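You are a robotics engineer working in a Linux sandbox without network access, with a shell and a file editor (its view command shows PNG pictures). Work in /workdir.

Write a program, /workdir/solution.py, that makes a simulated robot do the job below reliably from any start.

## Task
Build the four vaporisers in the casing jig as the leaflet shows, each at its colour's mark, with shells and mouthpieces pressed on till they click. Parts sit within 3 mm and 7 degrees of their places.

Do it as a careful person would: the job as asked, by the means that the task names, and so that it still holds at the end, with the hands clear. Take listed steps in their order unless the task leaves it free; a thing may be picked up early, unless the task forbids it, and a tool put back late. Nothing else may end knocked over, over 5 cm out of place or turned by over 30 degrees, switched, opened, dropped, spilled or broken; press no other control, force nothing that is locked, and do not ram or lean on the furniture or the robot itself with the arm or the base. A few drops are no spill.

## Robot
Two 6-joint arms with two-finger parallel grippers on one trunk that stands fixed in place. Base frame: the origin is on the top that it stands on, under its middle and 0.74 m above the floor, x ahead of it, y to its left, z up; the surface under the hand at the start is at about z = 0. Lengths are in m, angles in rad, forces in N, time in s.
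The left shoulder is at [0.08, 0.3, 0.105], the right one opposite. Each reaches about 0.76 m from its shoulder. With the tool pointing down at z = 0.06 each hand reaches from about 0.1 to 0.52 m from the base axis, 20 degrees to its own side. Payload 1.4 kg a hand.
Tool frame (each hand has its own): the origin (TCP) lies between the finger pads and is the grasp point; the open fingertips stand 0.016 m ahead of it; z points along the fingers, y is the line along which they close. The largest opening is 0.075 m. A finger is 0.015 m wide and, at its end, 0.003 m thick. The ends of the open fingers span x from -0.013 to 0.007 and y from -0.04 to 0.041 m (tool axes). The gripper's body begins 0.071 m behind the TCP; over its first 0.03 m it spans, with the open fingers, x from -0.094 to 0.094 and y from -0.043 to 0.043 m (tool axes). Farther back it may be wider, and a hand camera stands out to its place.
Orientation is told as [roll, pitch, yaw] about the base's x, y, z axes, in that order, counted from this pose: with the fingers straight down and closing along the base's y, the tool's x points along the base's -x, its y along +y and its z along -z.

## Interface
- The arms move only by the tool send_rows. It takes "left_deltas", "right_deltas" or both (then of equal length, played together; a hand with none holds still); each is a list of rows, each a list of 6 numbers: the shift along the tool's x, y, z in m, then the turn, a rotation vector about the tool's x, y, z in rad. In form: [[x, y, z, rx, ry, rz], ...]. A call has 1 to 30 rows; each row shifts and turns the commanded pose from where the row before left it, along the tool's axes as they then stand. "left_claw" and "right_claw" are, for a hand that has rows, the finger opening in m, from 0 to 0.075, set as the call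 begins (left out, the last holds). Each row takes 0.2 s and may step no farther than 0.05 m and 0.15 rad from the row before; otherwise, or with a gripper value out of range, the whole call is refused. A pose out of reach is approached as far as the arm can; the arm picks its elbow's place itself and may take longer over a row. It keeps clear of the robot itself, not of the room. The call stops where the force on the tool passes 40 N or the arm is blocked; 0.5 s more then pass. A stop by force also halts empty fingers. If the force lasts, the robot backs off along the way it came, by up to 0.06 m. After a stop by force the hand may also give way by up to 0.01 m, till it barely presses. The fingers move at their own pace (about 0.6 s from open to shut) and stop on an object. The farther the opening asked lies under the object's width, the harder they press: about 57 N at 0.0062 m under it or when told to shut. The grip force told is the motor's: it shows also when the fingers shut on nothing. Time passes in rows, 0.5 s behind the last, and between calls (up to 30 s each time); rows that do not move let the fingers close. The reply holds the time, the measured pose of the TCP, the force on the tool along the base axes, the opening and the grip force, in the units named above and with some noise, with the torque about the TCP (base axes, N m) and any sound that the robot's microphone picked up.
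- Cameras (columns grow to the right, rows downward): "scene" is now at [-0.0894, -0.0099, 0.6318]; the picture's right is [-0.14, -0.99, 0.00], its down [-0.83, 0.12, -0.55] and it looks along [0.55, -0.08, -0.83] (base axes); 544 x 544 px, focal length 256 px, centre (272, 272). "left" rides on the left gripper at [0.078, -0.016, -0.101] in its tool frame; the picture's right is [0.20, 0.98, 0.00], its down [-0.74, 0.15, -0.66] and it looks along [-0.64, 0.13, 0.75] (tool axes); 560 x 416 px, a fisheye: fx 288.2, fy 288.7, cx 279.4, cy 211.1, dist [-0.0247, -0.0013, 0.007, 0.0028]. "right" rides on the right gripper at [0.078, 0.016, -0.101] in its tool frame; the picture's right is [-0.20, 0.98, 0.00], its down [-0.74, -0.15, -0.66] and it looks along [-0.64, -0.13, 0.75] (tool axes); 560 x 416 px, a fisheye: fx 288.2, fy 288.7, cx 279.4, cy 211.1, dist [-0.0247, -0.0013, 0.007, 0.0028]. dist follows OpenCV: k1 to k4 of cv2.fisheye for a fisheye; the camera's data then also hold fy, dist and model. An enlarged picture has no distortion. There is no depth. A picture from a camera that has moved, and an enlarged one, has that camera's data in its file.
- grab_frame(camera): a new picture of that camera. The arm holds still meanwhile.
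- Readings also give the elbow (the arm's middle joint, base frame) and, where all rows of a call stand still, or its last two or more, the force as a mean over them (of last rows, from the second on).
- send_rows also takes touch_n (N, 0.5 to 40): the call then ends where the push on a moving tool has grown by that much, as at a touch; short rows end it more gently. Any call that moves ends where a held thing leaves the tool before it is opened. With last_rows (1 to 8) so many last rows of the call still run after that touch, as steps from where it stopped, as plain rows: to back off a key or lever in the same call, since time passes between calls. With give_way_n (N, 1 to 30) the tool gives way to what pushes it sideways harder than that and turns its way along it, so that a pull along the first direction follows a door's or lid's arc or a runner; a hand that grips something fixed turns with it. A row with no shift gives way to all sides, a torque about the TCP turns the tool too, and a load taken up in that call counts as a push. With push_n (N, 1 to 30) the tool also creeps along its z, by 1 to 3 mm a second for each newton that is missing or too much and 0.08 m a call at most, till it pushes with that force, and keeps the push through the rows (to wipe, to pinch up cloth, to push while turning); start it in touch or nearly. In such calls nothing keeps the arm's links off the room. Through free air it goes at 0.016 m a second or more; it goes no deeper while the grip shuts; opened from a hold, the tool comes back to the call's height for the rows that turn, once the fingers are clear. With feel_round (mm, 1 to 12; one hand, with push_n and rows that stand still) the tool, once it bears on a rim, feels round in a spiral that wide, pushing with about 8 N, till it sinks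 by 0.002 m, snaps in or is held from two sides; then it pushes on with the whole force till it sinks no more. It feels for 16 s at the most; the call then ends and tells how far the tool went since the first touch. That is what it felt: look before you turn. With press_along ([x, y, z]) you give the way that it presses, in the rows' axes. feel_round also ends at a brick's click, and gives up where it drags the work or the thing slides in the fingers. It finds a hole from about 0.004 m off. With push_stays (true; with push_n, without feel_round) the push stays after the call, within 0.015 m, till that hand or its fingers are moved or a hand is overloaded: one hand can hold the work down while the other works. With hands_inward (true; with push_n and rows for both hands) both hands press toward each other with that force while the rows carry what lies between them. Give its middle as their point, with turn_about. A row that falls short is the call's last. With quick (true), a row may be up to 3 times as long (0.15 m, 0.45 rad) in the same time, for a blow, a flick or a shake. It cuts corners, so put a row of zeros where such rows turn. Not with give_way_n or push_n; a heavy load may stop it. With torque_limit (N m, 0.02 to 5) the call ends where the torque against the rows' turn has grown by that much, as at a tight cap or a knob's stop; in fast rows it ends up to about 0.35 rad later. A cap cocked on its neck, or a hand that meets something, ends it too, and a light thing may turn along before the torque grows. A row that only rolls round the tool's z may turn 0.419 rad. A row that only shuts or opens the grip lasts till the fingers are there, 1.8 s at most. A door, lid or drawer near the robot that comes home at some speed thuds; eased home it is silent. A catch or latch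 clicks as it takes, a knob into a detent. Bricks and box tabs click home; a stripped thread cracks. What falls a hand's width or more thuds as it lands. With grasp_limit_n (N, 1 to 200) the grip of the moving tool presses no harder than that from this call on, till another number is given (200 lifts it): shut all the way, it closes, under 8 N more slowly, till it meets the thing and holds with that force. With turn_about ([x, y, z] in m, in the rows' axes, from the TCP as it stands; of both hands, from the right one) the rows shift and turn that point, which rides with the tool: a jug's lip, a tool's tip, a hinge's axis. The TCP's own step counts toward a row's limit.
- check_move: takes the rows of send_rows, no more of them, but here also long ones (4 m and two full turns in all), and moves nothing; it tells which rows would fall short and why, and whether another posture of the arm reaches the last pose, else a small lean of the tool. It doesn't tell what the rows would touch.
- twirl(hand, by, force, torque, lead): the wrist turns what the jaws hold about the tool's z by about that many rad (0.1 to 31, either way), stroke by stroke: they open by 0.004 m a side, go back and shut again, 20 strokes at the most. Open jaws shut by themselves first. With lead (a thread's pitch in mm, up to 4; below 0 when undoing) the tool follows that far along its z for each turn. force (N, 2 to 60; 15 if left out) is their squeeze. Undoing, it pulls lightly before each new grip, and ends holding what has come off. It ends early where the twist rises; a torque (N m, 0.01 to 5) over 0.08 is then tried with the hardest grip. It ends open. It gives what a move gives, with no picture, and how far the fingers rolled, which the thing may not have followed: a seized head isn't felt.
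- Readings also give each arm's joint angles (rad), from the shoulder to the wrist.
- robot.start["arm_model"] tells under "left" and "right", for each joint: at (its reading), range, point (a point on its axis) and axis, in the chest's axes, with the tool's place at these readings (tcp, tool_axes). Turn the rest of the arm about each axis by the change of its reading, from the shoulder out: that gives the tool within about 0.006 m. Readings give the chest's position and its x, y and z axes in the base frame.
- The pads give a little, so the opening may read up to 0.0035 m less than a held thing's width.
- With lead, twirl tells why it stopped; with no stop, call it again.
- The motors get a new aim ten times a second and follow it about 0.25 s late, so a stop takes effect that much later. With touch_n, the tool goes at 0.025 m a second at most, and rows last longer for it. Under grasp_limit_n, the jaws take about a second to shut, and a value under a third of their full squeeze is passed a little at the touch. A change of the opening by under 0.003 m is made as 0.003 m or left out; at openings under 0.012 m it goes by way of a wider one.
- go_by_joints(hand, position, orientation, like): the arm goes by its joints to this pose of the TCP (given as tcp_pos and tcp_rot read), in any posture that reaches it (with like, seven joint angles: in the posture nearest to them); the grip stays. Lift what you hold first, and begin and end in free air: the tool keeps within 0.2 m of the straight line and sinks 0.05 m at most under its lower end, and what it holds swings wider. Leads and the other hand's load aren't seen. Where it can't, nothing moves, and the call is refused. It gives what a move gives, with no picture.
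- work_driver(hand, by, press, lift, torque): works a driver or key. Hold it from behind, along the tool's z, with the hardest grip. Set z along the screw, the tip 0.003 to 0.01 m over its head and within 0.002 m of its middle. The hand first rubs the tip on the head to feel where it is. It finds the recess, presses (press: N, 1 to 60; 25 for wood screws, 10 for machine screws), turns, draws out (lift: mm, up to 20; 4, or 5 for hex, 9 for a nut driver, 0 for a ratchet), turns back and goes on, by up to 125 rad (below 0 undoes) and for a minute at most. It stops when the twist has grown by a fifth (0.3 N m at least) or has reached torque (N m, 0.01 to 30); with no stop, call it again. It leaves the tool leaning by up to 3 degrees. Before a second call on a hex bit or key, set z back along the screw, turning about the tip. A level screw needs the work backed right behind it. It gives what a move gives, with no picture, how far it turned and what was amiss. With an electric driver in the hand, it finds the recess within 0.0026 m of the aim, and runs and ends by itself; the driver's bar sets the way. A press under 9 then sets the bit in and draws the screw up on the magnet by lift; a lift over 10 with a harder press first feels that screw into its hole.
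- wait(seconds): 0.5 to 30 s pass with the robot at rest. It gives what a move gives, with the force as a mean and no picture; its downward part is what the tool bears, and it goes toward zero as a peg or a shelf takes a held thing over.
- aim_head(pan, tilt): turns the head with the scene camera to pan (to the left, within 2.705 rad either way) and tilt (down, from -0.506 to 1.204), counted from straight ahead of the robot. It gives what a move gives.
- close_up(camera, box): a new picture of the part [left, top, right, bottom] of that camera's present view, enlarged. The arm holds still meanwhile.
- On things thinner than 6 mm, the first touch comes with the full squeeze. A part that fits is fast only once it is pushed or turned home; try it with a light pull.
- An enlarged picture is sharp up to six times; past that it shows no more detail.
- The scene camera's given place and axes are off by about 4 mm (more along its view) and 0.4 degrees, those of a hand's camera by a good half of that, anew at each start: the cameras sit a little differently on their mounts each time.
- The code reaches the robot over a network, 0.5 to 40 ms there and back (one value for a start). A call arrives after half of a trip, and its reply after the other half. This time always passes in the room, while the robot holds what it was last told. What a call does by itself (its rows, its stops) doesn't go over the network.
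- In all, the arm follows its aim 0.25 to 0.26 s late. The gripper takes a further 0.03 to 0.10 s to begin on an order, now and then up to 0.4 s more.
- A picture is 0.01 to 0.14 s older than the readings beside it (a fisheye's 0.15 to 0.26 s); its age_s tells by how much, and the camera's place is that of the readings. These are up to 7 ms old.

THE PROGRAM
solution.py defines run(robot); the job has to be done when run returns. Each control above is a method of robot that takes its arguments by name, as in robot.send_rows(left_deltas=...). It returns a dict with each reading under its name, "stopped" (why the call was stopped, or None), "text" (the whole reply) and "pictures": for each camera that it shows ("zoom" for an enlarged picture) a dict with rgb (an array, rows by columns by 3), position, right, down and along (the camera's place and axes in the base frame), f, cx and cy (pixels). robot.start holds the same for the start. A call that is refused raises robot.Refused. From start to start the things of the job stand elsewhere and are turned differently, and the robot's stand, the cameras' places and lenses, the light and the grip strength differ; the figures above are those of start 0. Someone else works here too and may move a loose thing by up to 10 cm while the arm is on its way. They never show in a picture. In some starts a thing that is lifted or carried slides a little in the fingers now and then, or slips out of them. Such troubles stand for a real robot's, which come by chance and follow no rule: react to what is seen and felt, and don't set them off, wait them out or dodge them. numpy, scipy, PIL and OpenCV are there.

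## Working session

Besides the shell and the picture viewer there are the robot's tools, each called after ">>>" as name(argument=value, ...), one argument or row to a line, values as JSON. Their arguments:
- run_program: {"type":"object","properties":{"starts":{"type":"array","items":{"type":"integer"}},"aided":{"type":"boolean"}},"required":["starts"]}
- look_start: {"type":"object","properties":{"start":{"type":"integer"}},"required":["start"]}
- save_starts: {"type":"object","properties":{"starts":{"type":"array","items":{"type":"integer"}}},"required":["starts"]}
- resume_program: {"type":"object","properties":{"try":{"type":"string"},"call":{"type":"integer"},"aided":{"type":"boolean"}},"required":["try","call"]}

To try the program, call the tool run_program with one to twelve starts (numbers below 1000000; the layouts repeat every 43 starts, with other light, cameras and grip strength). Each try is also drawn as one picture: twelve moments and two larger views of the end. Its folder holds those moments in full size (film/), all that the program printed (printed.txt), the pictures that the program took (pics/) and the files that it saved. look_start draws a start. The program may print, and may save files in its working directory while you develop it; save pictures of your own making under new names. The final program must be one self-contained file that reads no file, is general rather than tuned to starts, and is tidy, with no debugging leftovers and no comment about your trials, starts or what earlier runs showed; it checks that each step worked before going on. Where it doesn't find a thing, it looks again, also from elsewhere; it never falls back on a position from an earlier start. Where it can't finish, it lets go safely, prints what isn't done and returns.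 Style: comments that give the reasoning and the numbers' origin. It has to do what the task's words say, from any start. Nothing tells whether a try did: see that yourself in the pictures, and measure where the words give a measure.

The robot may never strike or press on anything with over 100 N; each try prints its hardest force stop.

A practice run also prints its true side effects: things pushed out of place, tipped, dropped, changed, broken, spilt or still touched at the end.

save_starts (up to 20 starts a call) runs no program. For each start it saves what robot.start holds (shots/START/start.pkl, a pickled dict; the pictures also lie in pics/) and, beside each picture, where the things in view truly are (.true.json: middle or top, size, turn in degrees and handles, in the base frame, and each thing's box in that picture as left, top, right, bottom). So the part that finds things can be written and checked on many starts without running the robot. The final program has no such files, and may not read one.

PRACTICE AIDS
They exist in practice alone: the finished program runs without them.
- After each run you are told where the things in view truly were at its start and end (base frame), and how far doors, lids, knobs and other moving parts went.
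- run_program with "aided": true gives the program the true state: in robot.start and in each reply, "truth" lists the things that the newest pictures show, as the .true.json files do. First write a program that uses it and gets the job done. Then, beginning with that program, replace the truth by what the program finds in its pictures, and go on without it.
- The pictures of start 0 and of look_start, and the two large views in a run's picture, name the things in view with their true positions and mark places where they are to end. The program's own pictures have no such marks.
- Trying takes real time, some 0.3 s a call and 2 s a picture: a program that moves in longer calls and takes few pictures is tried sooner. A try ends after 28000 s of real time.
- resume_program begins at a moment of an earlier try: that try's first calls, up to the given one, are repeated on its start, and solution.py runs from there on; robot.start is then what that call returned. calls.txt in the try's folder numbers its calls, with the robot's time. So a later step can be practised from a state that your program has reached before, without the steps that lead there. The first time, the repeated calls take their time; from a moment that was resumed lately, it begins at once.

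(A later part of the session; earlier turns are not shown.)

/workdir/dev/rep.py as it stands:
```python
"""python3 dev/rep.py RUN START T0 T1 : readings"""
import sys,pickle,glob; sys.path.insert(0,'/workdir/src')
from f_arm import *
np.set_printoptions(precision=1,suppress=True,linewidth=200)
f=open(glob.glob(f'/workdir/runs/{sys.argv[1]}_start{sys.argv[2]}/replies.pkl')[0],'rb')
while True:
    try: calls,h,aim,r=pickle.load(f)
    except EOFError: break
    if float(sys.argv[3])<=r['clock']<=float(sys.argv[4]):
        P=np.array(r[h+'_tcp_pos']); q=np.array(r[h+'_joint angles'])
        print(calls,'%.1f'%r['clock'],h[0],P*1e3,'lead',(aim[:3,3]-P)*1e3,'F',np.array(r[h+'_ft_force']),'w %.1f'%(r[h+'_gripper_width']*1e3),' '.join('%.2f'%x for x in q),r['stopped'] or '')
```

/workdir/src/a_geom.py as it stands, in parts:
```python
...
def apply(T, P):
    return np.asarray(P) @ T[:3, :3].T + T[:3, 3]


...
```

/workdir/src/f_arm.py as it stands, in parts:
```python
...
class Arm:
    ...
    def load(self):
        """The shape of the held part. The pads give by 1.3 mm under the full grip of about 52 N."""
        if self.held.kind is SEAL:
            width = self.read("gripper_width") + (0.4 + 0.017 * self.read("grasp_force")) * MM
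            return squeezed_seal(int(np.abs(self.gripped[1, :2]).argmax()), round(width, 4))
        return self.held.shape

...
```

```bash
cd /workdir; export OMP_NUM_THREADS=1 OPENBLAS_NUM_THREADS=1; python3 dev/rep.py 019 18 1052 1066 | cut -c1-150; ls runs/019_start18/ck*.pkl | tail -40 | tr '\n' ' '; grep -n "over place" runs/019_start18/dev.txt | tail -5; cat src/devlog.py | sed -n 1,109p
```

```text
845 1057.3 r [ 135.7 -505.7   55.8] lead [ 4.6  9.1 -5.7] F [ 0.4 -2.4 19. ] w 36.6 -1.57 -0.65 0.00 2.68 0.55 0.91 -0.93 
847 1058.5 r [ 130.3 -511.8   54.8] lead [ 14.4  23.9 -32.5] F [ 1.2 -0.2 12.8] w 36.6 -1.56 -0.66 0.00 2.69 0.51 0.96 -0.89 stopped in row 3 (right h
848 1059.5 r [ 129.  -512.7   54.1] lead [ 12.4  18.2 -10.9] F [ 0.9  0.4 13.3] w 36.6 -1.55 -0.66 0.00 2.69 0.50 0.97 -0.88 stopped in row 3 (right h
849 1060.4 r [ 125.5 -514.1   51.1] lead [ 14.6  17.2 -23.1] F [ 2.  -0.6  2.2] w 36.6 -1.55 -0.66 0.00 2.70 0.48 1.00 -0.86 stopped in row 3 (right h
850 1061.5 r [ 123.8 -515.7   52.4] lead [ 16.3  18.8 -24.4] F [ 1.5 -0.5 12.4] w 36.6 -1.55 -0.66 0.00 2.70 0.48 1.01 -0.87 stopped in row 3 (right h
851 1062.4 r [ 121.4 -517.1   51.1] lead [ 18.7  20.2 -23.1] F [ 4.3 -2.   8. ] w 36.6 -1.55 -0.66 0.00 2.70 0.47 1.02 -0.85 stopped in row 3 (right h
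852 1063.4 r [ 119.8 -518.4   51. ] lead [ 1.6  1.3 -1.9] F [ 0.5 -1.1 18.8] w 36.6 -1.56 -0.66 0.00 2.70 0.47 1.03 -0.84 
853 1064.1 r [ 120.  -519.    52.1] lead [-0.2  0.6 -1.1] F [ 0.  -0.7 15.4] w 36.6 -1.56 -0.66 0.00 2.70 0.46 1.03 -0.84 
854 1065.0 r [ 120.2 -519.1   51.3] lead [-0.4  0.7 -0.3] F [-0.2  0.6 13.4] w 51.6 -1.56 -0.65 0.00 2.70 0.46 1.03 -0.84 
runs/019_start18/ck0315.pkl runs/019_start18/ck0335.pkl runs/019_start18/ck0363.pkl runs/019_start18/ck0374.pkl runs/019_start18/ck0395.pkl runs/019_start18/ck0412.pkl runs/019_start18/ck0442.pkl runs/019_start18/ck0453.pkl runs/019_start18/ck0471.pkl runs/019_start18/ck0491.pkl runs/019_start18/ck0516.pkl runs/019_start18/ck0529.pkl runs/019_start18/ck0549.pkl runs/019_start18/ck0568.pkl runs/019_start18/ck0595.pkl runs/019_start18/ck0605.pkl runs/019_start18/ck0615.pkl runs/019_start18/ck0631.pkl runs/019_start18/ck0643.pkl runs/019_start18/ck0657.pkl runs/019_start18/ck0667.pkl runs/019_start18/ck0682.pkl runs/019_start18/ck0694.pkl runs/019_start18/ck0709.pkl runs/019_start18/ck0719.pkl runs/019_start18/ck0729.pkl runs/019_start18/ck0744.pkl runs/019_start18/ck0756.pkl runs/019_start18/ck0778.pkl runs/019_start18/ck0798.pkl runs/019_start18/ck0814.pkl runs/019_start18/ck0827.pkl runs/019_start18/ck0846.pkl runs/019_start18/ck0870.pkl runs/019_start18/ck0886.pkl runs/019_start18/ck0899.pkl runs/019_start18/ck0918.pkl runs/019_start18/ck0935.pkl runs/019_start18/ck0952.pkl runs/019_start18/ck0962.pkl 815: 963 1678    CK 778 over place red mouthpiece
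866:1028 1794    CK 827 over place yellow mouthpiece
882:1057 1845    CK 846 over place yellow mouthpiece
939:1122 1979    CK 899 over place purple mouthpiece
954:1144 2019    CK 918 over place purple mouthpiece
"""Development logging; not part of the solution."""
import os, pickle, time, re, sys, io
import numpy as np, cv2
np.set_printoptions(precision=2, suppress=True, linewidth=200)
ON=False; n=0; clock=0.0; T0=time.time(); file=None; CFG={}; calls=0; ROBOT=None
class OverTime(BaseException): pass
class Proxy:
    def __init__(s,robot): s._r=robot; s.start=robot.start; s.Refused=robot.Refused
    def __getattr__(s,name):
        f=getattr(s._r,name)
        def call(**k):
            global calls,clock
            if time.time()-T0>CFG['LIMIT']: raise OverTime()
            r=f(**k); calls+=1; clock=r.get('clock',clock); s.last=r
            return r
        return call
def begin(robot):
    global ON,file,ROBOT
    ON=True; file=open('dev.txt','w'); os.makedirs('fits',exist_ok=True)
    exec(open('/workdir/dev/cfg.py').read(),CFG); ROBOT=Proxy(robot); return ROBOT
def say(*a):
    if ON: print('%4.0f %4.0f'%(clock,time.time()-T0),*a,file=file,flush=True)
def reply(arm):
    for l in arm.reply['text'].split('\n'):
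        if not re.match(r'(left|right)[_ ](tcp|ft|mean|gripper|grasp|joint|elbow)|clock|chest|head|stops so far',l): say('   !',l[:260])
    if ON: pickle.dump((calls,arm.hand,arm.aim,{k:v for k,v in arm.reply.items() if k not in('pictures','truth')}),open('replies.pkl','ab'))
def six(d): return '(%s)mm (%s)deg'%(' '.join('%.1f'%(x*1e3) for x in d[:3]),' '.join('%.1f'%np.degrees(x) for x in d[3:]))
def registry():
    import c_parts as c
    R={k:getattr(c,k) for k in dir(c) if isinstance(getattr(c,k),(c.Shape,c.Kind))}
    for k,kind in list(R.items()):
        if isinstance(kind,c.Kind): R.update({f'{k}.{p}':s for p,s in kind.shapes.items()})
    return R
def _view(pic,gains,C):
    from d_view import View
    return View(pic,gains,C)
def dump(obj,path):
    import c_parts as c, d_view
    names={id(v):k for k,v in registry().items()}
    class P(pickle.Pickler):
        def persistent_id(s,o):
            if id(o) in names: return names[id(o)]
            if isinstance(o,Proxy): return 'ROBOT'
            if isinstance(o,c.Shape) and hasattr(o,'opening'): return 'fingers %r'%o.opening
        def reducer_override(s,o):
            if isinstance(o,d_view.View): return _view,(*o.made_of,o.C)
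            if isinstance(o,d_view.Outline): return int,()
            return NotImplemented
    with open(path,'wb') as f: P(f).dump(obj)
def load(path):
    import c_parts as c
    R=registry()
    class U(pickle.Unpickler):
        def persistent_load(s,k): return ROBOT if k=='ROBOT' else c.fingers_shape(float(k.split()[1].replace('np.float64(','').strip(')'))) if k.startswith('fingers') else R[k]
    return U(open(path,'rb')).load()
def checkpoint(tag,*state):
    if ON and CFG.get('CHECK',1) and ROBOT is not None: dump(state,'ck%04d.pkl'%calls); say('   CK',calls,tag)
def resume():
    global calls
    calls=int(re.search(r'ck(\d+)',CFG['RESUME']).group(1)); return load('/workdir/runs/'+CFG['RESUME'])
def picture(view): return np.ascontiguousarray(np.clip(view.image*125,0,255).astype('u1')[...,::-1])
def overlay(im,fits):
    for f in fits:
        if hasattr(f,'outline') and f.count:
            f.outline.move(f.T)
            for (u,v),m,g in zip(f.outline.uv,f.miss,f.found):
                cv2.circle(im,(int(u*16),int(v*16)),14,(255,0,255) if g>.5 and abs(m)<2 else (0,255,255),-1,cv2.LINE_AA,4)
    return im
def fit(view,fits,tag):
    global n
    if not ON: return
    fits=fits if isinstance(fits,(list,tuple)) else [fits]
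    im=overlay(picture(view),fits)
    n+=1; cv2.putText(im,'%d %s %.0fs'%(n,tag,clock),(4,16),0,0.5,(255,255,255),1,cv2.LINE_AA)
    cv2.imwrite('fits/%03d.jpg'%n,im,[1,88])
    dump((tag,view,fits),'fits/%03d.pkl'%n)
    say('   #%d'%n,tag,' '.join('sup %.2f n %d'%(f.support,f.count) for f in fits))
def scene(view,parts,*more):
    if not ON: return
    global n
    from d_view import Outline,inv
    im=picture(view)
    for p in parts:
        if p.T is not None:
            for u,v in Outline(view,p.shape,inv(view.C)@p.T,most=60).uv: cv2.circle(im,(int(u*16),int(v*16)),14,(255,0,255),-1,cv2.LINE_AA,4)
    n+=1; cv2.imwrite('fits/%03d.jpg'%n,im,[1,88]); dump(('scene',view,parts,*more),'fits/%03d.pkl'%n)
    say('   #%d scene; missing'%n,[p.name for p in parts if p.T is None])
def start_number(): return int(re.search(r'start(\d+)',os.getcwd()).group(1))
def choose(job): return [job.nests[k] for k in CFG.get('NESTS',{}).get(start_number(),range(4))]
def truth(name=''):
    """aided runs: what the newest pictures show"""
    return [(t['name'],t['centre'],t.get('tilt'),t.get('yaw')) for t in ROBOT.last.get('truth') or [] if name in t['name']][:2]
def own(A,B):
    """B seen from A, in A's axes"""
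    from a_geom import gap,turn6
    return six(turn6(A[:3,:3].T)@gap(A,B))
def move(m,tag):
    say(tag,m.part.name,m.arm.hand,"cost %.1f width %.0f height %.0f lean %.0f"%(m.cost,m.width*1e3,m.height*1e3,np.degrees(np.arccos(np.clip(-m.G[2,2],-1,1)))),"final" if m.rest is None else "via tilt %.0f at %s"%(np.degrees(np.arccos(np.clip(m.target[2,2],-1,1))),(m.rest[:2,3]*1e3).round()))
def trouble(t,job):
    import traceback
    say('TROUBLE',t)
    if type(t).__name__!='Trouble': say(traceback.format_exc())
def versus(arm,tag):
    """aided: the held part as reckoned, and truly"""
    from a_geom import apply
    if arm.held.kind.name not in CFG.get('VERSUS',()): return
    T=arm.tool@arm.in_hand; c=apply(T,arm.held.shape.centre); v=arm.look(apply(T,arm.held.shape.corners),0.02); fit(v,[],tag)
    t=min(ROBOT.last.get('truth') or [],key=lambda t:np.linalg.norm(np.array(t['centre'])-c),default=None)
    if t: say('   versus',tag,(c*1e3).round(1),'tilt %.1f'%np.degrees(np.arccos(T[2,2])),'true',t['centre'],t.get('tilt'))
```

```bash
cd /workdir; export OMP_NUM_THREADS=1 OPENBLAS_NUM_THREADS=1; python3 dev/rep.py 019 18 1046 1058 | cut -c1-150; python3 - <<'E'
import sys; sys.path[:0]=['/workdir/dev','/workdir/src']
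from j_job import *
import pickle
job=dev.load('runs/019_start18/ck0846.pkl')[0]; arm=job.out
print(arm.hand, arm.errors[:6]*1e3, arm.errors[6:12]/DEG)
f=open('runs/019_start18/replies.pkl','rb')
while True:
    try: c,h,aim,rep=pickle.load(f)
    except EOFError: break
    if 843<=c<=853:
        arm.reply=rep
        for T in (arm.tool,arm.reading):
            print(c,(apply(T,[[.084,.018,-.110],[-.079,.028,-.069],[-.079,-.028,-.069]])-[.06,-.3,0]).round(3).tolist(),end=' | ')
        print()
E
```

```text
839 1046.9 r [ 149.1 -493.3   19.7] lead [ 1.1  0.1 -1.1] F [-0.2 -0.2  0.8] w 51.6 -1.68 0.30 0.00 2.21 1.03 1.04 0.75 
840 1047.6 r [ 149.2 -493.6   18.6] lead [ 1.2 -0.1 -0.9] F [-0.4  1.3  2.2] w 51.5 -1.68 0.31 0.00 2.21 1.03 1.04 0.76 
841 1049.1 r [ 149.7 -494.1   18.8] lead [ 0.7  0.4 -1.1] F [-0.1 -0.3  2.2] w 36.6 -1.68 0.31 0.00 2.21 1.03 1.04 0.76 
842 1050.6 r [ 150.1 -494.7   42.4] lead [0.6 1.1 0.5] F [-0.4 -1.  -1.2] w 36.6 -1.68 0.25 0.00 2.17 1.12 1.04 0.76 
845 1057.3 r [ 135.7 -505.7   55.8] lead [ 4.6  9.1 -5.7] F [ 0.4 -2.4 19. ] w 36.6 -1.57 -0.65 0.00 2.68 0.55 0.91 -0.93 
right [  7.23  -9.03   1.13   2.56 -11.36   1.63] [ 0.24 -0.07  0.24  1.14  0.05  4.49]
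845 [[-0.024, -0.117, 0.062], [0.103, -0.178, 0.154], [0.075, -0.226, 0.156]] | 845 [[-0.037, -0.124, 0.064], [0.096, -0.17, 0.156], [0.07, -0.219, 0.163]] | 
847 [[-0.024, -0.117, 0.062], [0.102, -0.184, 0.152], [0.071, -0.23, 0.155]] | 847 [[-0.038, -0.124, 0.065], [0.095, -0.176, 0.154], [0.066, -0.224, 0.163]] | 
848 [[-0.024, -0.117, 0.062], [0.102, -0.185, 0.151], [0.071, -0.231, 0.154]] | 848 [[-0.038, -0.124, 0.065], [0.095, -0.178, 0.154], [0.066, -0.225, 0.162]] | 
849 [[-0.025, -0.116, 0.061], [0.101, -0.187, 0.148], [0.068, -0.232, 0.151]] | 849 [[-0.039, -0.123, 0.064], [0.094, -0.18, 0.15], [0.064, -0.226, 0.159]] | 
850 [[-0.026, -0.117, 0.062], [0.1, -0.188, 0.149], [0.067, -0.233, 0.153]] | 850 [[-0.041, -0.124, 0.065], [0.093, -0.181, 0.151], [0.063, -0.227, 0.16]] | 
851 [[-0.027, -0.117, 0.062], [0.099, -0.19, 0.147], [0.065, -0.235, 0.151]] | 851 [[-0.041, -0.123, 0.065], [0.092, -0.183, 0.15], [0.061, -0.229, 0.159]] | 
852 [[-0.027, -0.117, 0.062], [0.098, -0.192, 0.147], [0.064, -0.236, 0.151]] | 852 [[-0.042, -0.123, 0.065], [0.09, -0.185, 0.15], [0.059, -0.23, 0.159]] | 
853 [[-0.026, -0.117, 0.062], [0.098, -0.192, 0.148], [0.064, -0.236, 0.152]] | 853 [[-0.041, -0.124, 0.065], [0.091, -0.185, 0.151], [0.059, -0.23, 0.16]] | 
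```

```bash
cd /workdir; cat dev/plantest.py dev/why.py dev/reachmap.py; ls /tmp/lay*.pkl shots; grep -n "foot_balls\|arm_balls\|LINK_BALLS\|\.robot\b" src/*.py | grep -v "self.robot\.\(send\|grab\|close\|aim\|check\|Ref\)"
```

```text
import sys; sys.path.insert(0,'/workdir/src')
from g_plan import *
import pickle,time,os; ONLY=os.environ.get('ONLY')
np.set_printoptions(precision=2,suppress=True,linewidth=200)
class R: start=pickle.load(open('/workdir/shots/0/start.pkl','rb'))
arms=[Arm(R,h) for h in ('left','right')]
def fixtures(J,rack):
    return [Thing('jig',JIG,J),Thing('rack',RACK,rack),Thing('leaflet',LEAFLET,J@shift(0,0.212)),Thing('lid',LID,J@shift(-.42,.045)),
     Thing('wall',Shape([block(MIXED,0,900,100,1400)],spacing=1),J@shift(0.57,0)),Thing('wall',Shape([block(MIXED,0,900,1800,100)],spacing=1),J@shift(0,0.46)),
     Thing('pole',Shape([block(MIXED,0,45,110,110,54)],spacing=1),shift(0.005))]
for k in STEPS: t=time.time(); print(k.name,len(grips_of(k).G),round(time.time()-t,2),end='; ')
print()
for s in [int(a) for a in sys.argv[1:]]:
    lay=pickle.load(open(f'/tmp/lay{s}.pkl','rb')); J=lay['J']; parts=new_parts()
    for p,T in zip(parts,lay["parts"]): p.T=None if T is None else shift(z=max(0,-apply(T,p.shape.corners)[:,2].min()))@T
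    fx=fixtures(J,lay['rack']); print('start',s,J[:2,3]); t=time.time()
    for kind in STEPS:
        out=[]
        for n,p in enumerate([p for p in parts if p.kind is kind]):
            seat=J@shift((n-1.5)*PITCH*MM,0,PLATE*MM+kind.level)
            txt=''
            for _ in range(4):
                if p.T is None: txt='none'; break
                if ONLY and ONLY not in p.name: break
                m=Planner(arms,fx+[q for q in parts if q.T is not None],p,lambda P,m:(lambda x,y,_:-0.37+m<x<0.52-m and y+m<(0.225 if abs(x)<0.21+m else 0.4))(*apply(inv(J),P))).to_seat([seat,seat@HALF_TURN][:1+kind.symmetric])
                if np.isinf(m.cost): txt+=' FAIL%s t%.0f'%(p.middle[:2],np.arccos(p.T[2,2])/DEG); break
                txt+='%s%.1f w%.0f a%.0f'%(m.arm.hand[0],m.cost,m.width/MM,np.arccos(-m.G[2,2])/DEG)
                if m.rest is None: break
                txt+='>t%.0f>'%(np.arccos(np.clip(m.target[2,2],-1,1))/DEG); p.T=m.rest
            p.T=seat; out.append(txt)
        print('  ',kind.name[:5],' | '.join(out))
    print('   time %.0f'%(time.time()-t))
"""why.py CK 'part name' : the grips on a part, arm by arm"""
import sys,glob,time; sys.path[:0]=['/workdir/src','/workdir/dev']
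import devlog as dev
from j_job import *
job=dev.load('/workdir/runs/'+sys.argv[1])[0]
part=[p for p in job.parts if p.name==sys.argv[2]][int(sys.argv[3]) if len(sys.argv)>3 else 0]
print(part.middle,'tilt',np.degrees(np.arccos(part.T[2,2])),'yaw',np.degrees(np.arctan2(part.T[1,0],part.T[0,0])))
P=job.planner(part); G=P.grips; ok=P.above_bench(part.T)
for arm,other in zip(job.arms,job.arms[::-1]):
    print(arm.hand, 'barred',len(arm.barred))
    for i in np.flatnonzero(ok):
        tool=part.T@G.G[i]; Q=joints_for(arm.foot,np.array([tool,tool@shift(z=-BACK),shift(z=LIFT)@tool]))
        if np.isnan(Q).any() or (np.minimum(Q-LOWEST,HIGHEST-Q).min()<-0.15) or G.cost[i]>1.5: continue
        B=arm_balls(arm,Q,hand_balls(G.width[i]+0.008,arm.side)); n=len(LINK_BALLS)
        def d(X,Y):
            M=np.linalg.norm(X[...,:,None,:3]-Y[...,None,:,:3],axis=-1)-X[...,:,None,3]-Y[...,None,:,3]; return M.min()*1e3
        rooms={t.name:room_among([t],B).min() for t in P.things}; k=min(rooms,key=rooms.get)
        print('  %3d w%.0f h%.0f lean %3.0f cost %.1f strain %.1f'%(i,G.width[i]*1e3,G.height[i]*1e3,np.degrees(G.lean[i])*np.sign(G.G[i][2,0]),P.picks[arm][0][i],arm.strain(Q).max()),Q[0].round(2),'%s %.0f'%(k,rooms[k]*1e3),'foot %.0f upper %.0f robot %.0f'%(d(B[:,n-3:],foot_balls(arm)),d(B[:,n-3:],B[:,:3]),d(B,P.spaces[arm].robot)))
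"""cheapest pick of an upright part over the bench near the robot (worst heading)"""
import sys,glob,time; sys.path[:0]=['/workdir/src','/workdir/dev']
import devlog as dev
from j_job import *
job=dev.load(sorted(glob.glob('/workdir/runs/018_start0/ck*.pkl'))[0])[0]
for a in job.arms: a.barred=np.zeros((0,6))
kind=eval(sys.argv[1]); R=eval(sys.argv[2]) if len(sys.argv)>2 else np.eye(3); part=Part(kind,RED)
ys=np.arange(0,-0.46,-0.04)
print('     ',' '.join('%7.2f'%y for y in ys))
for x in np.arange(0.18,-0.03,-0.04):
    row=[]
    for y in ys:
        if np.hypot(x-0.06,y+0.3)<0.085 or np.hypot(x,y)<0.08: row.append('   .   '); continue
        c=[]
        for yaw in (0,45,90,135):
            part.T=resting(part.shape,rz(yaw*DEG)@R,np.array([x,y]),0.003*(0.024<x<0.094 and y<-0.2))
            P=Planner(job.arms,job.base+[job.jig],part,job.zone); c.append(min(P.picks[a][0].min() for a in job.arms))
        row.append('%3.1f/%3.1f'%(min(c),max(c)))
    print('%5.2f'%x,' '.join(row))
/tmp/lay0.pkl
/tmp/lay1.pkl
/tmp/lay10.pkl
/tmp/lay11.pkl
/tmp/lay12.pkl
/tmp/lay13.pkl
/tmp/lay14.pkl
/tmp/lay2.pkl
/tmp/lay3.pkl
/tmp/lay5.pkl
/tmp/lay6.pkl
/tmp/lay7.pkl

shots:
0
1
10
11
12
13
14
15
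16
17
18
19
2
3
4
5
6
7
8
9
src/f_arm.py:100:        self.robot, self.hand, self.reply = robot, hand, robot.start
src/g_plan.py:23:LINK_BALLS = [(1, (0, 0, z), 46) for z in (70, 135, 200)] + [(2, (0, 0, 0), 56), (2, (-55, 0, 20), 50)] \
src/g_plan.py:43:def arm_balls(arm, Q, hand):
src/g_plan.py:45:    links = [placed(frames[link], np.array([[*at, r]]) * MM) for link, at, r in LINK_BALLS]
src/g_plan.py:49:def foot_balls(arm):
src/g_plan.py:73:        parked = arm_balls(other, PARKED, BODY_BALLS)
src/g_plan.py:74:        self.robot = np.vstack([POLE_BALLS, foot_balls(other), parked])
src/g_plan.py:85:        balls = arm_balls(self.arm, Q, hand)
src/g_plan.py:86:        flat, n = balls.reshape(-1, 4), len(LINK_BALLS)
src/g_plan.py:87:        apart = (cdist(flat[:, :3], self.robot[:, :3]) - self.robot[:, 3]).min(1) - flat[:, 3]
src/g_plan.py:88:        own = np.concatenate([np.broadcast_to(foot_balls(self.arm), Q.shape[:-1] + (3, 4)), balls[..., :3, :]], -2)
src/g_plan.py:171:            robot = np.vstack([foot_balls(arm), self.robot])
src/h_bench.py:48:        self.robot, self.rng = robot, np.random.default_rng(0)
```

```bash
cd /workdir; cat dev/dettest.py dev/ed.py; cat src/e_find.py
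```

```text
import sys; sys.path.insert(0,'/workdir/dev')
from scn import *
import kin
def arm_things(q=[0,-0.45,1.3,0.9,0,0]):
    out=[]
    for h in ('left','right'):
        k=kin.Kin(h); F=k.frames(np.array(q,float))
        out.append(Thing('base',Shape([block(MIXED,0,135,80,84,20,x=8)],spacing=1),shift(*k.base[:2],0)))
        out.append(Thing('upper',Shape([block(MIXED,10,300,85,85,15)],spacing=1),F[1]))
    out.append(Thing('pole',Shape([block(MIXED,0,40,108,108,53)],spacing=1),shift(0.004,0,0)))
    return out
def detect(s):
    v,J,F,L=scene(s); t0=time.time()
    flat=[Thing('jig',JIG,J),Thing('rack',RACK,locate(v,RACK,J@shift(0,0.114),spread([15,15,.5],[.1,.1,4]),slack=30*MM).world),
      Thing('leaflet',LEAFLET,J@shift(0,0.22))]+[Thing('plate',Shape([block(BLACK,0,3,72,204)],spacing=1),shift(0.06,y)) for y in (-.3,.3)]
    def zone(P):
        x,y,_=apply(inv(J),P); return -0.37<x<0.52 and y<(0.225 if abs(x)<0.21 else 0.4) and P[0]>-0.05
    S=Search(v,flat,arm_things(),zone,0.75); parts=new_parts(); found=S.run(parts)
    return v,J,L,S,parts,time.time()-t0
if __name__=='__main__':
  out={}
  for s in [int(a) for a in sys.argv[1:]]:
    v,J,L,S,parts,dt=detect(s)
    truth={}
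    for p in L:
        for o in p['truth'] or []: truth[tuple(o['centre'])]=o
    print('start',s,'found',sum(p.T is not None for p in parts),'truth',len(truth),'time %.1f'%dt,'missing',[p.name for p in parts if p.T is None])
    D=[];used=set()
    for c,o in truth.items():
        cand=[p for p in parts if p.T is not None and o['name'].endswith(p.name)]
        if not cand: print('   no',o['name'],c); continue
        p=min(cand,key=lambda p:norm(p.middle-c)); D.append((o,p,p.middle-c)); used.add(p)
    off=np.median([d[2] for d in D],0)
    for o,p,d in D:
        tilt=np.arccos(np.clip(p.T[2,2],-1,1))/DEG; yaw=np.arctan2(p.T[1,0],p.T[0,0])/DEG; dy=wrap(yaw-o['yaw'],180 if p.kind.symmetric else 360)
        if norm(d-off)>5*MM or abs(tilt-o['tilt'])>7 or abs(dy)>8: print('   ',o['name'],o['centre'],((d-off)/MM).round(1),'tilt',o['tilt'],round(tilt),'dyaw',round(dy))
    print('    off',(off/MM).round(1))
    im=show(v,[(p.shape,inv(v.C)@p.T) for p in parts if p.T is not None]); cv2.imwrite(f'/tmp/det{s}.png',im)
    pickle.dump(dict(J=J,rack=S.flat[1].T,parts=[p.T for p in parts]),open(f'/tmp/lay{s}.pkl','wb'))
def sub(f,a,b):
    f=f if '/' in f else '/workdir/src/'+f+'.py'
    s=open(f).read(); assert s.count(a)==1,(f,a[:80],s.count(a)); open(f,'w').write(s.replace(a,b))
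def cut(f,a,b,new):
    """replace from the start of a up to (not including) b"""
    f=f if '/' in f else '/workdir/src/'+f+'.py'
    s=open(f).read(); assert s.count(a)==1,(f,a[:80],s.count(a)); i=s.index(a); j=s.index(b,i+1) if b else len(s); open(f,'w').write(s[:i]+new+s[j:])
from c_parts import *  # DEV
from d_view import *  # DEV


def find_jig(view):
    """The jig's pose from a picture of the bench, or None."""
    cell = 3 * MM
    x, y = np.meshgrid(np.arange(0.1, 0.5, cell), np.arange(-0.55, 0.55, cell), indexing="ij")
    uv = view.pixels(np.stack([x, y, np.full_like(x, 6 * MM)], -1))
    flat = paints_of(view.sample(uv)) * view.inside(uv)[..., None]
    best = (0, None)
    for yaw in np.arange(-120, -59, 3) * DEG:
        score = 0
        for k, colour in enumerate(COLOURS):
            for paint, across, size in ((colour, -30, (3, 9)), (BLACK, 16, (2, 12)), (BLACK, -16, (2, 12))):
                d = rz(yaw) @ [(k - 1.5) * 62 * MM, across * MM, 0] / cell
                mean = cv2.blur(flat[..., paint], size[::-1])
                moved = cv2.warpAffine(mean, np.float32([[1, 0, -d[1]], [0, 1, -d[0]]]), mean.shape[::-1])
                score = score + moved * (1 if paint == colour else 0.25)
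        at = np.unravel_index(score.argmax(), score.shape)
        best = max(best, (score[at], (x[at], y[at], yaw)), key=lambda b: b[0])
    if best[0] < 2.2:
        return None
    x, y, yaw = best[1]
    return pose(rz(yaw), (x, y, 0))


def locate(view, shape, guess, prior, others=(), slack=3 * MM, fine=True):
    """A Fit with poses and covariance in the world's frame; its result is in `world`."""
    back = inv(view.C)
    R = turn6(back[:3, :3])
    task = view, shape, back @ guess, R @ prior @ R.T, [(o.shape, back @ o.T) for o in others], slack
    fit = best_fit(*task) if fine else Fit(*task, fine=False)
    fit.world = view.C @ fit.T
    return fit


def in_sight(lens, C, P, things, margin=4):
    """Which points a camera at pose C has in its picture, with none of the things before them."""
    back = inv(C)
    P = apply(back, P)
    rays, depth = unit(P), np.linalg.norm(P, axis=1)
    seen = lens.inside(lens.project(P), margin) & (P[:, 2] > 0.03)
    for thing in things:
        near = np.flatnonzero(seen & (np.linalg.norm(np.cross(rays, apply(back, thing.middle)), axis=1) < thing.shape.radius))
        if len(near):
            seen[near] = thing.shape.hit(back @ thing.T, rays[near])[0] > depth[near] - 2 * MM
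    return seen


def facing(view, core, fit, others):
    """How well a fit has the core's battery on the right side. Turned by half, a core has much the
    same outline, but its blue is then wrong over 0.2 to 0.45 of the battery's area."""
    back, battery = inv(view.C), Shape([p for p in core.shape.pieces if p.paint == BLUE])
    P = apply(fit.T, battery.corners)
    uv = view.project(P)
    margin = 0.25 * np.ptp(uv, axis=0).max()
    grid = np.stack(np.meshgrid(*np.linspace(uv.min(0) - margin, uv.max(0) + margin, 50).T), -1)
    rays, free = view.rays(grid.reshape(-1, 2)), view.inside(grid).ravel()
    depth, piece = core.shape.hit(fit.T, rays)
    drawn = np.isfinite(depth) & (core.shape.paints[piece] == BLUE)
    for other in others:
        behind = np.inf if BLUE in other.shape.paints else norm(P.mean(0))
        free &= other.shape.hit(back @ other.T, rays)[0] >= np.minimum(depth, behind)
    wrong = np.abs(paints_of(view.sample(grid))[..., BLUE].ravel() - drawn)[free].sum()
    return 0.5 * fit.sharpness - wrong / max(np.isfinite(battery.hit(fit.T, rays)[0]).sum(), 1)


def band_wrong(view, shell, T, others):
    """Whether a shell shows its colour where pose T has the white band, and less so near its other end."""
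    coloured = []
    for z, unseen in ((BAND, 0.0), (LENGTH - BAND, 0.3)):
        corners = ring(z, *BODY)
        P = apply(T, along_edges(corners, np.roll(corners, 1, 0), 2 * MM)[0])
        uv = view.pixels(P[in_sight(view, view.C, P, others + [Thing(shell.name, shell.shape, T)])])
        coloured.append(paints_of(view.sample(uv[None]))[0, :, shell.paint].mean() if len(uv) > 7 else unseen)
    dev.say("   band %.2f %.2f" % tuple(coloured))  # DEV
    return coloured[0] > coloured[1] + 0.3


def shows_through(view, shape, fit, behind, others):
    """The share of a thing's edges that are seen although the fitted shape should hide them."""
    back = inv(view.C)
    lines = Outline(view, behind.shape, back @ behind.T, [(t.shape, back @ t.T) for t in others if t is not behind], 900)
    if len(lines) == 0:
        return 0.0
    hidden = np.all([np.isfinite(shape.hit(fit.T, view.rays(lines.uv + k * lines.normal))[0]) for k in (-6, 6)], axis=0)
    return (lines.search(2)[1][hidden] > 0.35).sum() / max(hidden.sum(), 10)


def draw(canvas, view, shape, T, step, corner=(0, 0), label=None):
    """Paints a shape at world pose T into a picture shrunk `step` times, far pieces first."""
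    M = inv(view.C) @ T
    eye = inv(M)[:3, 3]
    for piece in sorted(shape.pieces, key=lambda p: -(abs(eye[2] - np.clip(eye[2], *p.span))
                                                      + 0.01 * norm(eye - p.middle))):
        P = apply(M, piece.corners)
        if P[:, 2].min() > 0.01:
            uv = (view.project(P) + 0.5) / step - 0.5 - corner
            hull = cv2.convexHull(np.clip(uv * 16, -1e6, 1e6).astype(np.int32))
            cv2.fillConvexPoly(canvas, hull, int(piece.paint if label is None else label), cv2.LINE_8, 4)


def resting(shape, R, xy, floor=0.0):
    """The pose with turn R that has its middle over xy and its lowest corner on the floor."""
    return pose(R, (*(xy - (R @ shape.centre)[:2]), floor - (shape.corners @ R[2]).min()))


class Search:
    """Looks for parts in a view, by what they would add to a drawing of the things known.

    Each patch of paint that the drawing lacks is compared with every way a missing part
    can lie. The best few are fitted to the edges, and the one that explains most is kept.
    `flat` things lie under parts; `screens` may hide them; `zone` tells where parts can be.
    With `askew`, parts may also lean on something, as they do after a fall.
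    """

    SUITS = 2.45  # a part in plain view suits the picture by about 3.4, a false one by less than this

    def __init__(self, view, flat, screens, zone, distance, askew=False):
        self.view, self.flat, self.screens, self.zone, self.askew = view, list(flat), list(screens), zone, askew
        self.step = max(1, round(1.3 * MM * view.f[0] / distance))
        self.paints = view.paint_map(self.step)
        self.parts = []

    def floor(self, P):
        """What a part at P most likely stands on: the jig's plate or the bench."""
        x, y, _ = apply(inv(self.flat[0].T), P)
        return PLATE * MM * (JIG.low[0] < x < JIG.high[0] and JIG.low[1] < y < JIG.high[1])

    def gains(self):
        """For each paint, what a pixel gains by being drawn in it instead of as it is."""
        view, size = self.view, self.paints.shape[:2]
        labels, front, blind = (np.zeros(size, np.uint8) for _ in range(3))
        for thing in self.flat + sorted(self.parts, key=lambda t: -norm(t.middle - view.C[:3, 3])):
            draw(labels, view, thing.shape, thing.T, self.step)
        for things, canvas in ((self.parts, front), (self.screens, blind)):
            for thing in things:
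                draw(canvas, view, thing.shape, thing.T, self.step, label=1)
        now = np.take_along_axis(self.paints, labels[..., None], 2)
        gain = self.paints[..., :LIGHT] - now
        # Where a known part is drawn, a new one may as well lie behind it.
        gain[front > 0] = np.maximum(gain[front > 0], -0.15)
        gain[blind > 0] = np.minimum(gain[blind > 0], 0) * 0.3
        return gain

    def patches(self, gain, paint):
        """Box, area and place of each unexplained patch of a paint."""
        mask = cv2.morphologyEx((gain[..., paint] > 0.5).astype(np.uint8), cv2.MORPH_OPEN, np.ones((3, 3)))
        _, _, stats, centres = cv2.connectedComponentsWithStats(mask)
        for (x, y, w, h, area), centre in zip(stats[1:], centres[1:]):
            P = self.view.on_plane((centre + 0.5) * self.step - 0.5, 15 * MM)
            pixel = norm(P - self.view.C[:3, 3]) * self.step / self.view.f[0]
            if 50 < area * (pixel / MM) ** 2 < 9000 and self.zone(P):
                yield (x, y, w, h), area, P

    def template(self, shape, T):
        """A small drawing of the shape, and where its corner lies."""
        uv = (self.view.pixels(apply(T, shape.corners)) + 0.5) / self.step - 0.5
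        corner = np.floor(uv.min(0)).astype(int) - 3
        size = np.minimum(np.ceil(uv.max(0)).astype(int) + 4 - corner, 400)
        canvas = np.zeros(size[::-1], np.uint8)
        draw(canvas, self.view, shape, T, self.step, corner)
        return canvas, corner

    @staticmethod
    def window(gain, corner, size):
        out = np.zeros((size[1], size[0], gain.shape[2]), np.float32)
        low, high = np.maximum(corner, 0), np.minimum(corner + size, gain.shape[1::-1])
        if (high > low).all():
            (a, b), (c, d) = low - corner, high - corner
            out[b:d, a:c] = gain[low[1]:high[1], low[0]:high[0]]
        return out

    def scores(self, gain, part, canvas, low, size):
        """The gain of a drawing at each place in a window, less the same paint just outside it."""
        area = self.window(gain, low, size)
        rim = cv2.dilate((canvas > 0).astype(np.uint8), np.ones((5, 5))) > (canvas > 0)
        layers = [(np.maximum(area[..., part.paint], 0), -0.6 * rim)]
        layers += [(area[..., p], canvas == p) for p in set(part.shape.paints)]
        return sum(cv2.matchTemplate(np.ascontiguousarray(a), b.astype(np.float32), cv2.TM_CCORR) for a, b in layers)

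    def guesses(self, gain, part, box, area):
        """The best place and heading for each way the part can lie on a patch."""
        view, shape = self.view, part.shape
        centre = (np.array(box[:2]) + np.array(box[2:]) / 2) * self.step
        leans = [rx(0)] + [turn(a * DEG) for turn in (rx, ry) for a in (22, -22) if self.askew and part.kind is not CORE]
        for lean, (rest, usual) in itertools.product(leans, part.kind.rests):
            rest = lean @ rest
            half = part.kind.symmetric and abs(rest[2, 2]) > 0.99
            height = resting(shape, rest, np.zeros(2))[2, 3] + (rest @ shape.centre)[2]
            floor = self.floor(view.on_plane(centre, height))
            height += floor
            xy = view.on_plane(centre, height)[:2]
            found = []
            for yaw in np.arange(0, 180 if half else 360, 15) * DEG:
                T = resting(shape, rz(yaw) @ rest, xy, floor)
                canvas, corner = self.template(shape, T)
                if (canvas == part.paint).sum() > 5 * area:
                    continue
                v, u = np.nonzero(canvas == part.paint)
                if len(u) == 0:
                    continue
                # Slide it so that its main paint covers the patch, or any piece of a larger one.
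                play = np.abs(np.array(box[2:]) - (np.ptp(u), np.ptp(v))) // 2 + 4
                low = np.array(box[:2]) + np.array(box[2:]) // 2 - ((u.min() + u.max()) // 2, (v.min() + v.max()) // 2) - play
                scores = self.scores(gain, part, canvas, low, 2 * play + canvas.shape[::-1])
                _, score, _, at = cv2.minMaxLoc(scores)
                moved = view.on_plane(centre + (low + at - corner) * self.step, height)[:2]
                found.append((score * (0.9 + 0.1 * usual), yaw, usual, resting(shape, rz(yaw) @ rest, moved, floor)))
            found.sort(key=lambda f: -f[0])
            other = [f for f in found if abs(wrap(f[1] - found[0][1], np.pi if half else 2 * np.pi)) > 50 * DEG]
            for score, _, usual, T in found[:1] + other[:1]:
                yield score, part, usual, T

    def shading(self, shape, T, canvas, corner):
        """Correlation of the picture's lightness with the rule that tops are light and hollows dark."""
        v, u = np.nonzero(canvas)
        uv = np.stack([u, v], 1) + corner
        uv = uv[((uv >= 0) & (uv < self.paints.shape[1::-1])).all(1)][::max(1, len(uv) // 400)]
        rays = self.view.rays((uv + 0.5) * self.step - 0.5)
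        M = inv(self.view.C) @ T
        depth, piece = shape.hit(M, rays)
        use = np.isfinite(depth) & (shape.paints[piece] == shape.paints[0])
        if use.sum() < 20:
            return 0.0
        P = apply(inv(M), rays[use] * depth[use, None])
        normals = np.stack([shape.distance(P + 1e-5 * e) - shape.distance(P - 1e-5 * e) for e in np.eye(3)], 1)
        model = np.where([shape.pieces[i].dark for i in piece[use]], -0.6, unit(normals) @ T[2, :3])
        light = self.paints[uv[use, 1], uv[use, 0], LIGHT]
        model, light = model - model.mean(), light - light.mean()
        return float(model @ light / np.sqrt((model @ model + 0.02 * len(P)) * (light @ light + 0.005 * len(P))))

    def judge(self, gain, part, usual, T):
        """Fits a guess to the edges. Returns how likely it is beside other readings, how well it
        suits the picture, and its pose."""
        near = [t for t in self.flat + self.parts + self.screens
                if t in self.screens or norm(t.middle - T[:3, 3]) < t.shape.radius + 0.15]
        loose = 10 if self.askew else 7 if part.kind is CORE and T[2, 2] < 0.9 else 0.7
        prior = spread([4, 4, loose * 0.6], [loose, loose, 10])
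        if self.askew:  # it may lie on top of something, and so be nearer than it was thought
            sight = np.r_[unit(T[:3, 3] - self.view.C[:3, 3]) * 8 * MM, 0, 0, 0]
            prior += np.outer(sight, sight)
        fit = locate(self.view, part.shape, T, prior, near, 4 * MM, fine=False)
        canvas, corner = self.template(part.shape, fit.world)
        size = np.array(canvas.shape[::-1])
        score = float(self.scores(gain, part, canvas, corner, size)[0, 0])
        if score < 0.2 * max((canvas > 0).sum(), 10) or not self.zone(apply(fit.world, part.shape.centre)):
            return -np.inf, 0.0, T
        lowest = apply(fit.world, part.shape.corners)[:, 2].min()
        if lowest < 0:  # it only seems smaller than it is
            sight = fit.world[:3, 3] - self.view.C[:3, 3]
            fit.world = shift(*sight * -lowest / min(sight[2], -0.05)) @ fit.world
        match = np.take_along_axis(self.window(self.paints, corner, size), canvas[..., None], 2)[canvas > 0].mean()
        back = inv(self.view.C)
        lines = Outline(self.view, part.shape, fit.T, [(t.shape, back @ t.T) for t in near], 150, plain=True)
        creases = lines.search(1)[1][lines.sign == 0] if len(lines) else []
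        suits = (match + fit.support + (np.mean(creases) if len(creases) > 8 else 0.4)
                 + self.shading(part.shape, fit.world, canvas, corner))
        if 1.9 < suits < self.SUITS:  # odd light spoils paint and shading, but no false part has such sharp edges
            fine = locate(self.view, part.shape, fit.world, spread(2, 2), near, 2 * MM)
            suits += 0.55 * (fine.sharpness > 0.5 and fine.evidence > 40)
        self.last = np.round([match, fit.support, np.mean(creases) if len(creases) > 8 else 0.4, suits], 2)  # DEV
        area = score * (self.step * norm(fit.T[:3, 3]) / self.view.f[0] / MM) ** 2
        return np.log(area) + suits + 0.5 * fit.sharpness + 0.7 * usual, suits, fit.world

    def run(self, missing, known=()):
        """Gives each missing part that is seen its pose; returns those parts."""
        self.parts, missing, readings, found = list(known), list(missing), {}, []
        while missing:
            gain, options = self.gains(), []
            for paint in {part.paint for part in missing}:
                kinds = {p.kind: p for p in missing if p.paint == paint}
                for box, area, _ in self.patches(gain, paint):
                    key = (paint, *box, area)
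                    if key not in readings:
                        guesses = sorted((g for p in kinds.values() for g in self.guesses(gain, p, box, area)),
                                         key=lambda g: -g[0])
                        readings[key] = [(*self.judge(gain, *g[1:]), g[1].kind) for g in guesses[:8]
                                         if g[0] > max(0.62 * guesses[0][0], 0.2 * area)]
                    options += [(likely, T, kinds[kind], key) for likely, suits, T, kind in readings[key]
                                if kind in kinds and suits > self.SUITS]
            if not options:
                break
            _, T, part, key = max(options, key=lambda option: option[0])
            loose = self.askew or (part.kind is CORE and T[2, 2] < 0.9)
            part.T, part.doubt = T, spread([2.5, 2.5, 3], 4) if loose else spread([2.5, 2.5, 0.7], [1, 1, 5])
            readings[key] = []
            missing.remove(part)
            self.parts.append(part)
            found.append(part)
            # Readings of other patches that this part has just explained are void.
            for key, old in list(readings.items()):
                if any(norm(apply(r[2], r[3].centre) - part.middle) < 0.06 for r in old):
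                    del readings[key]
        return found
```

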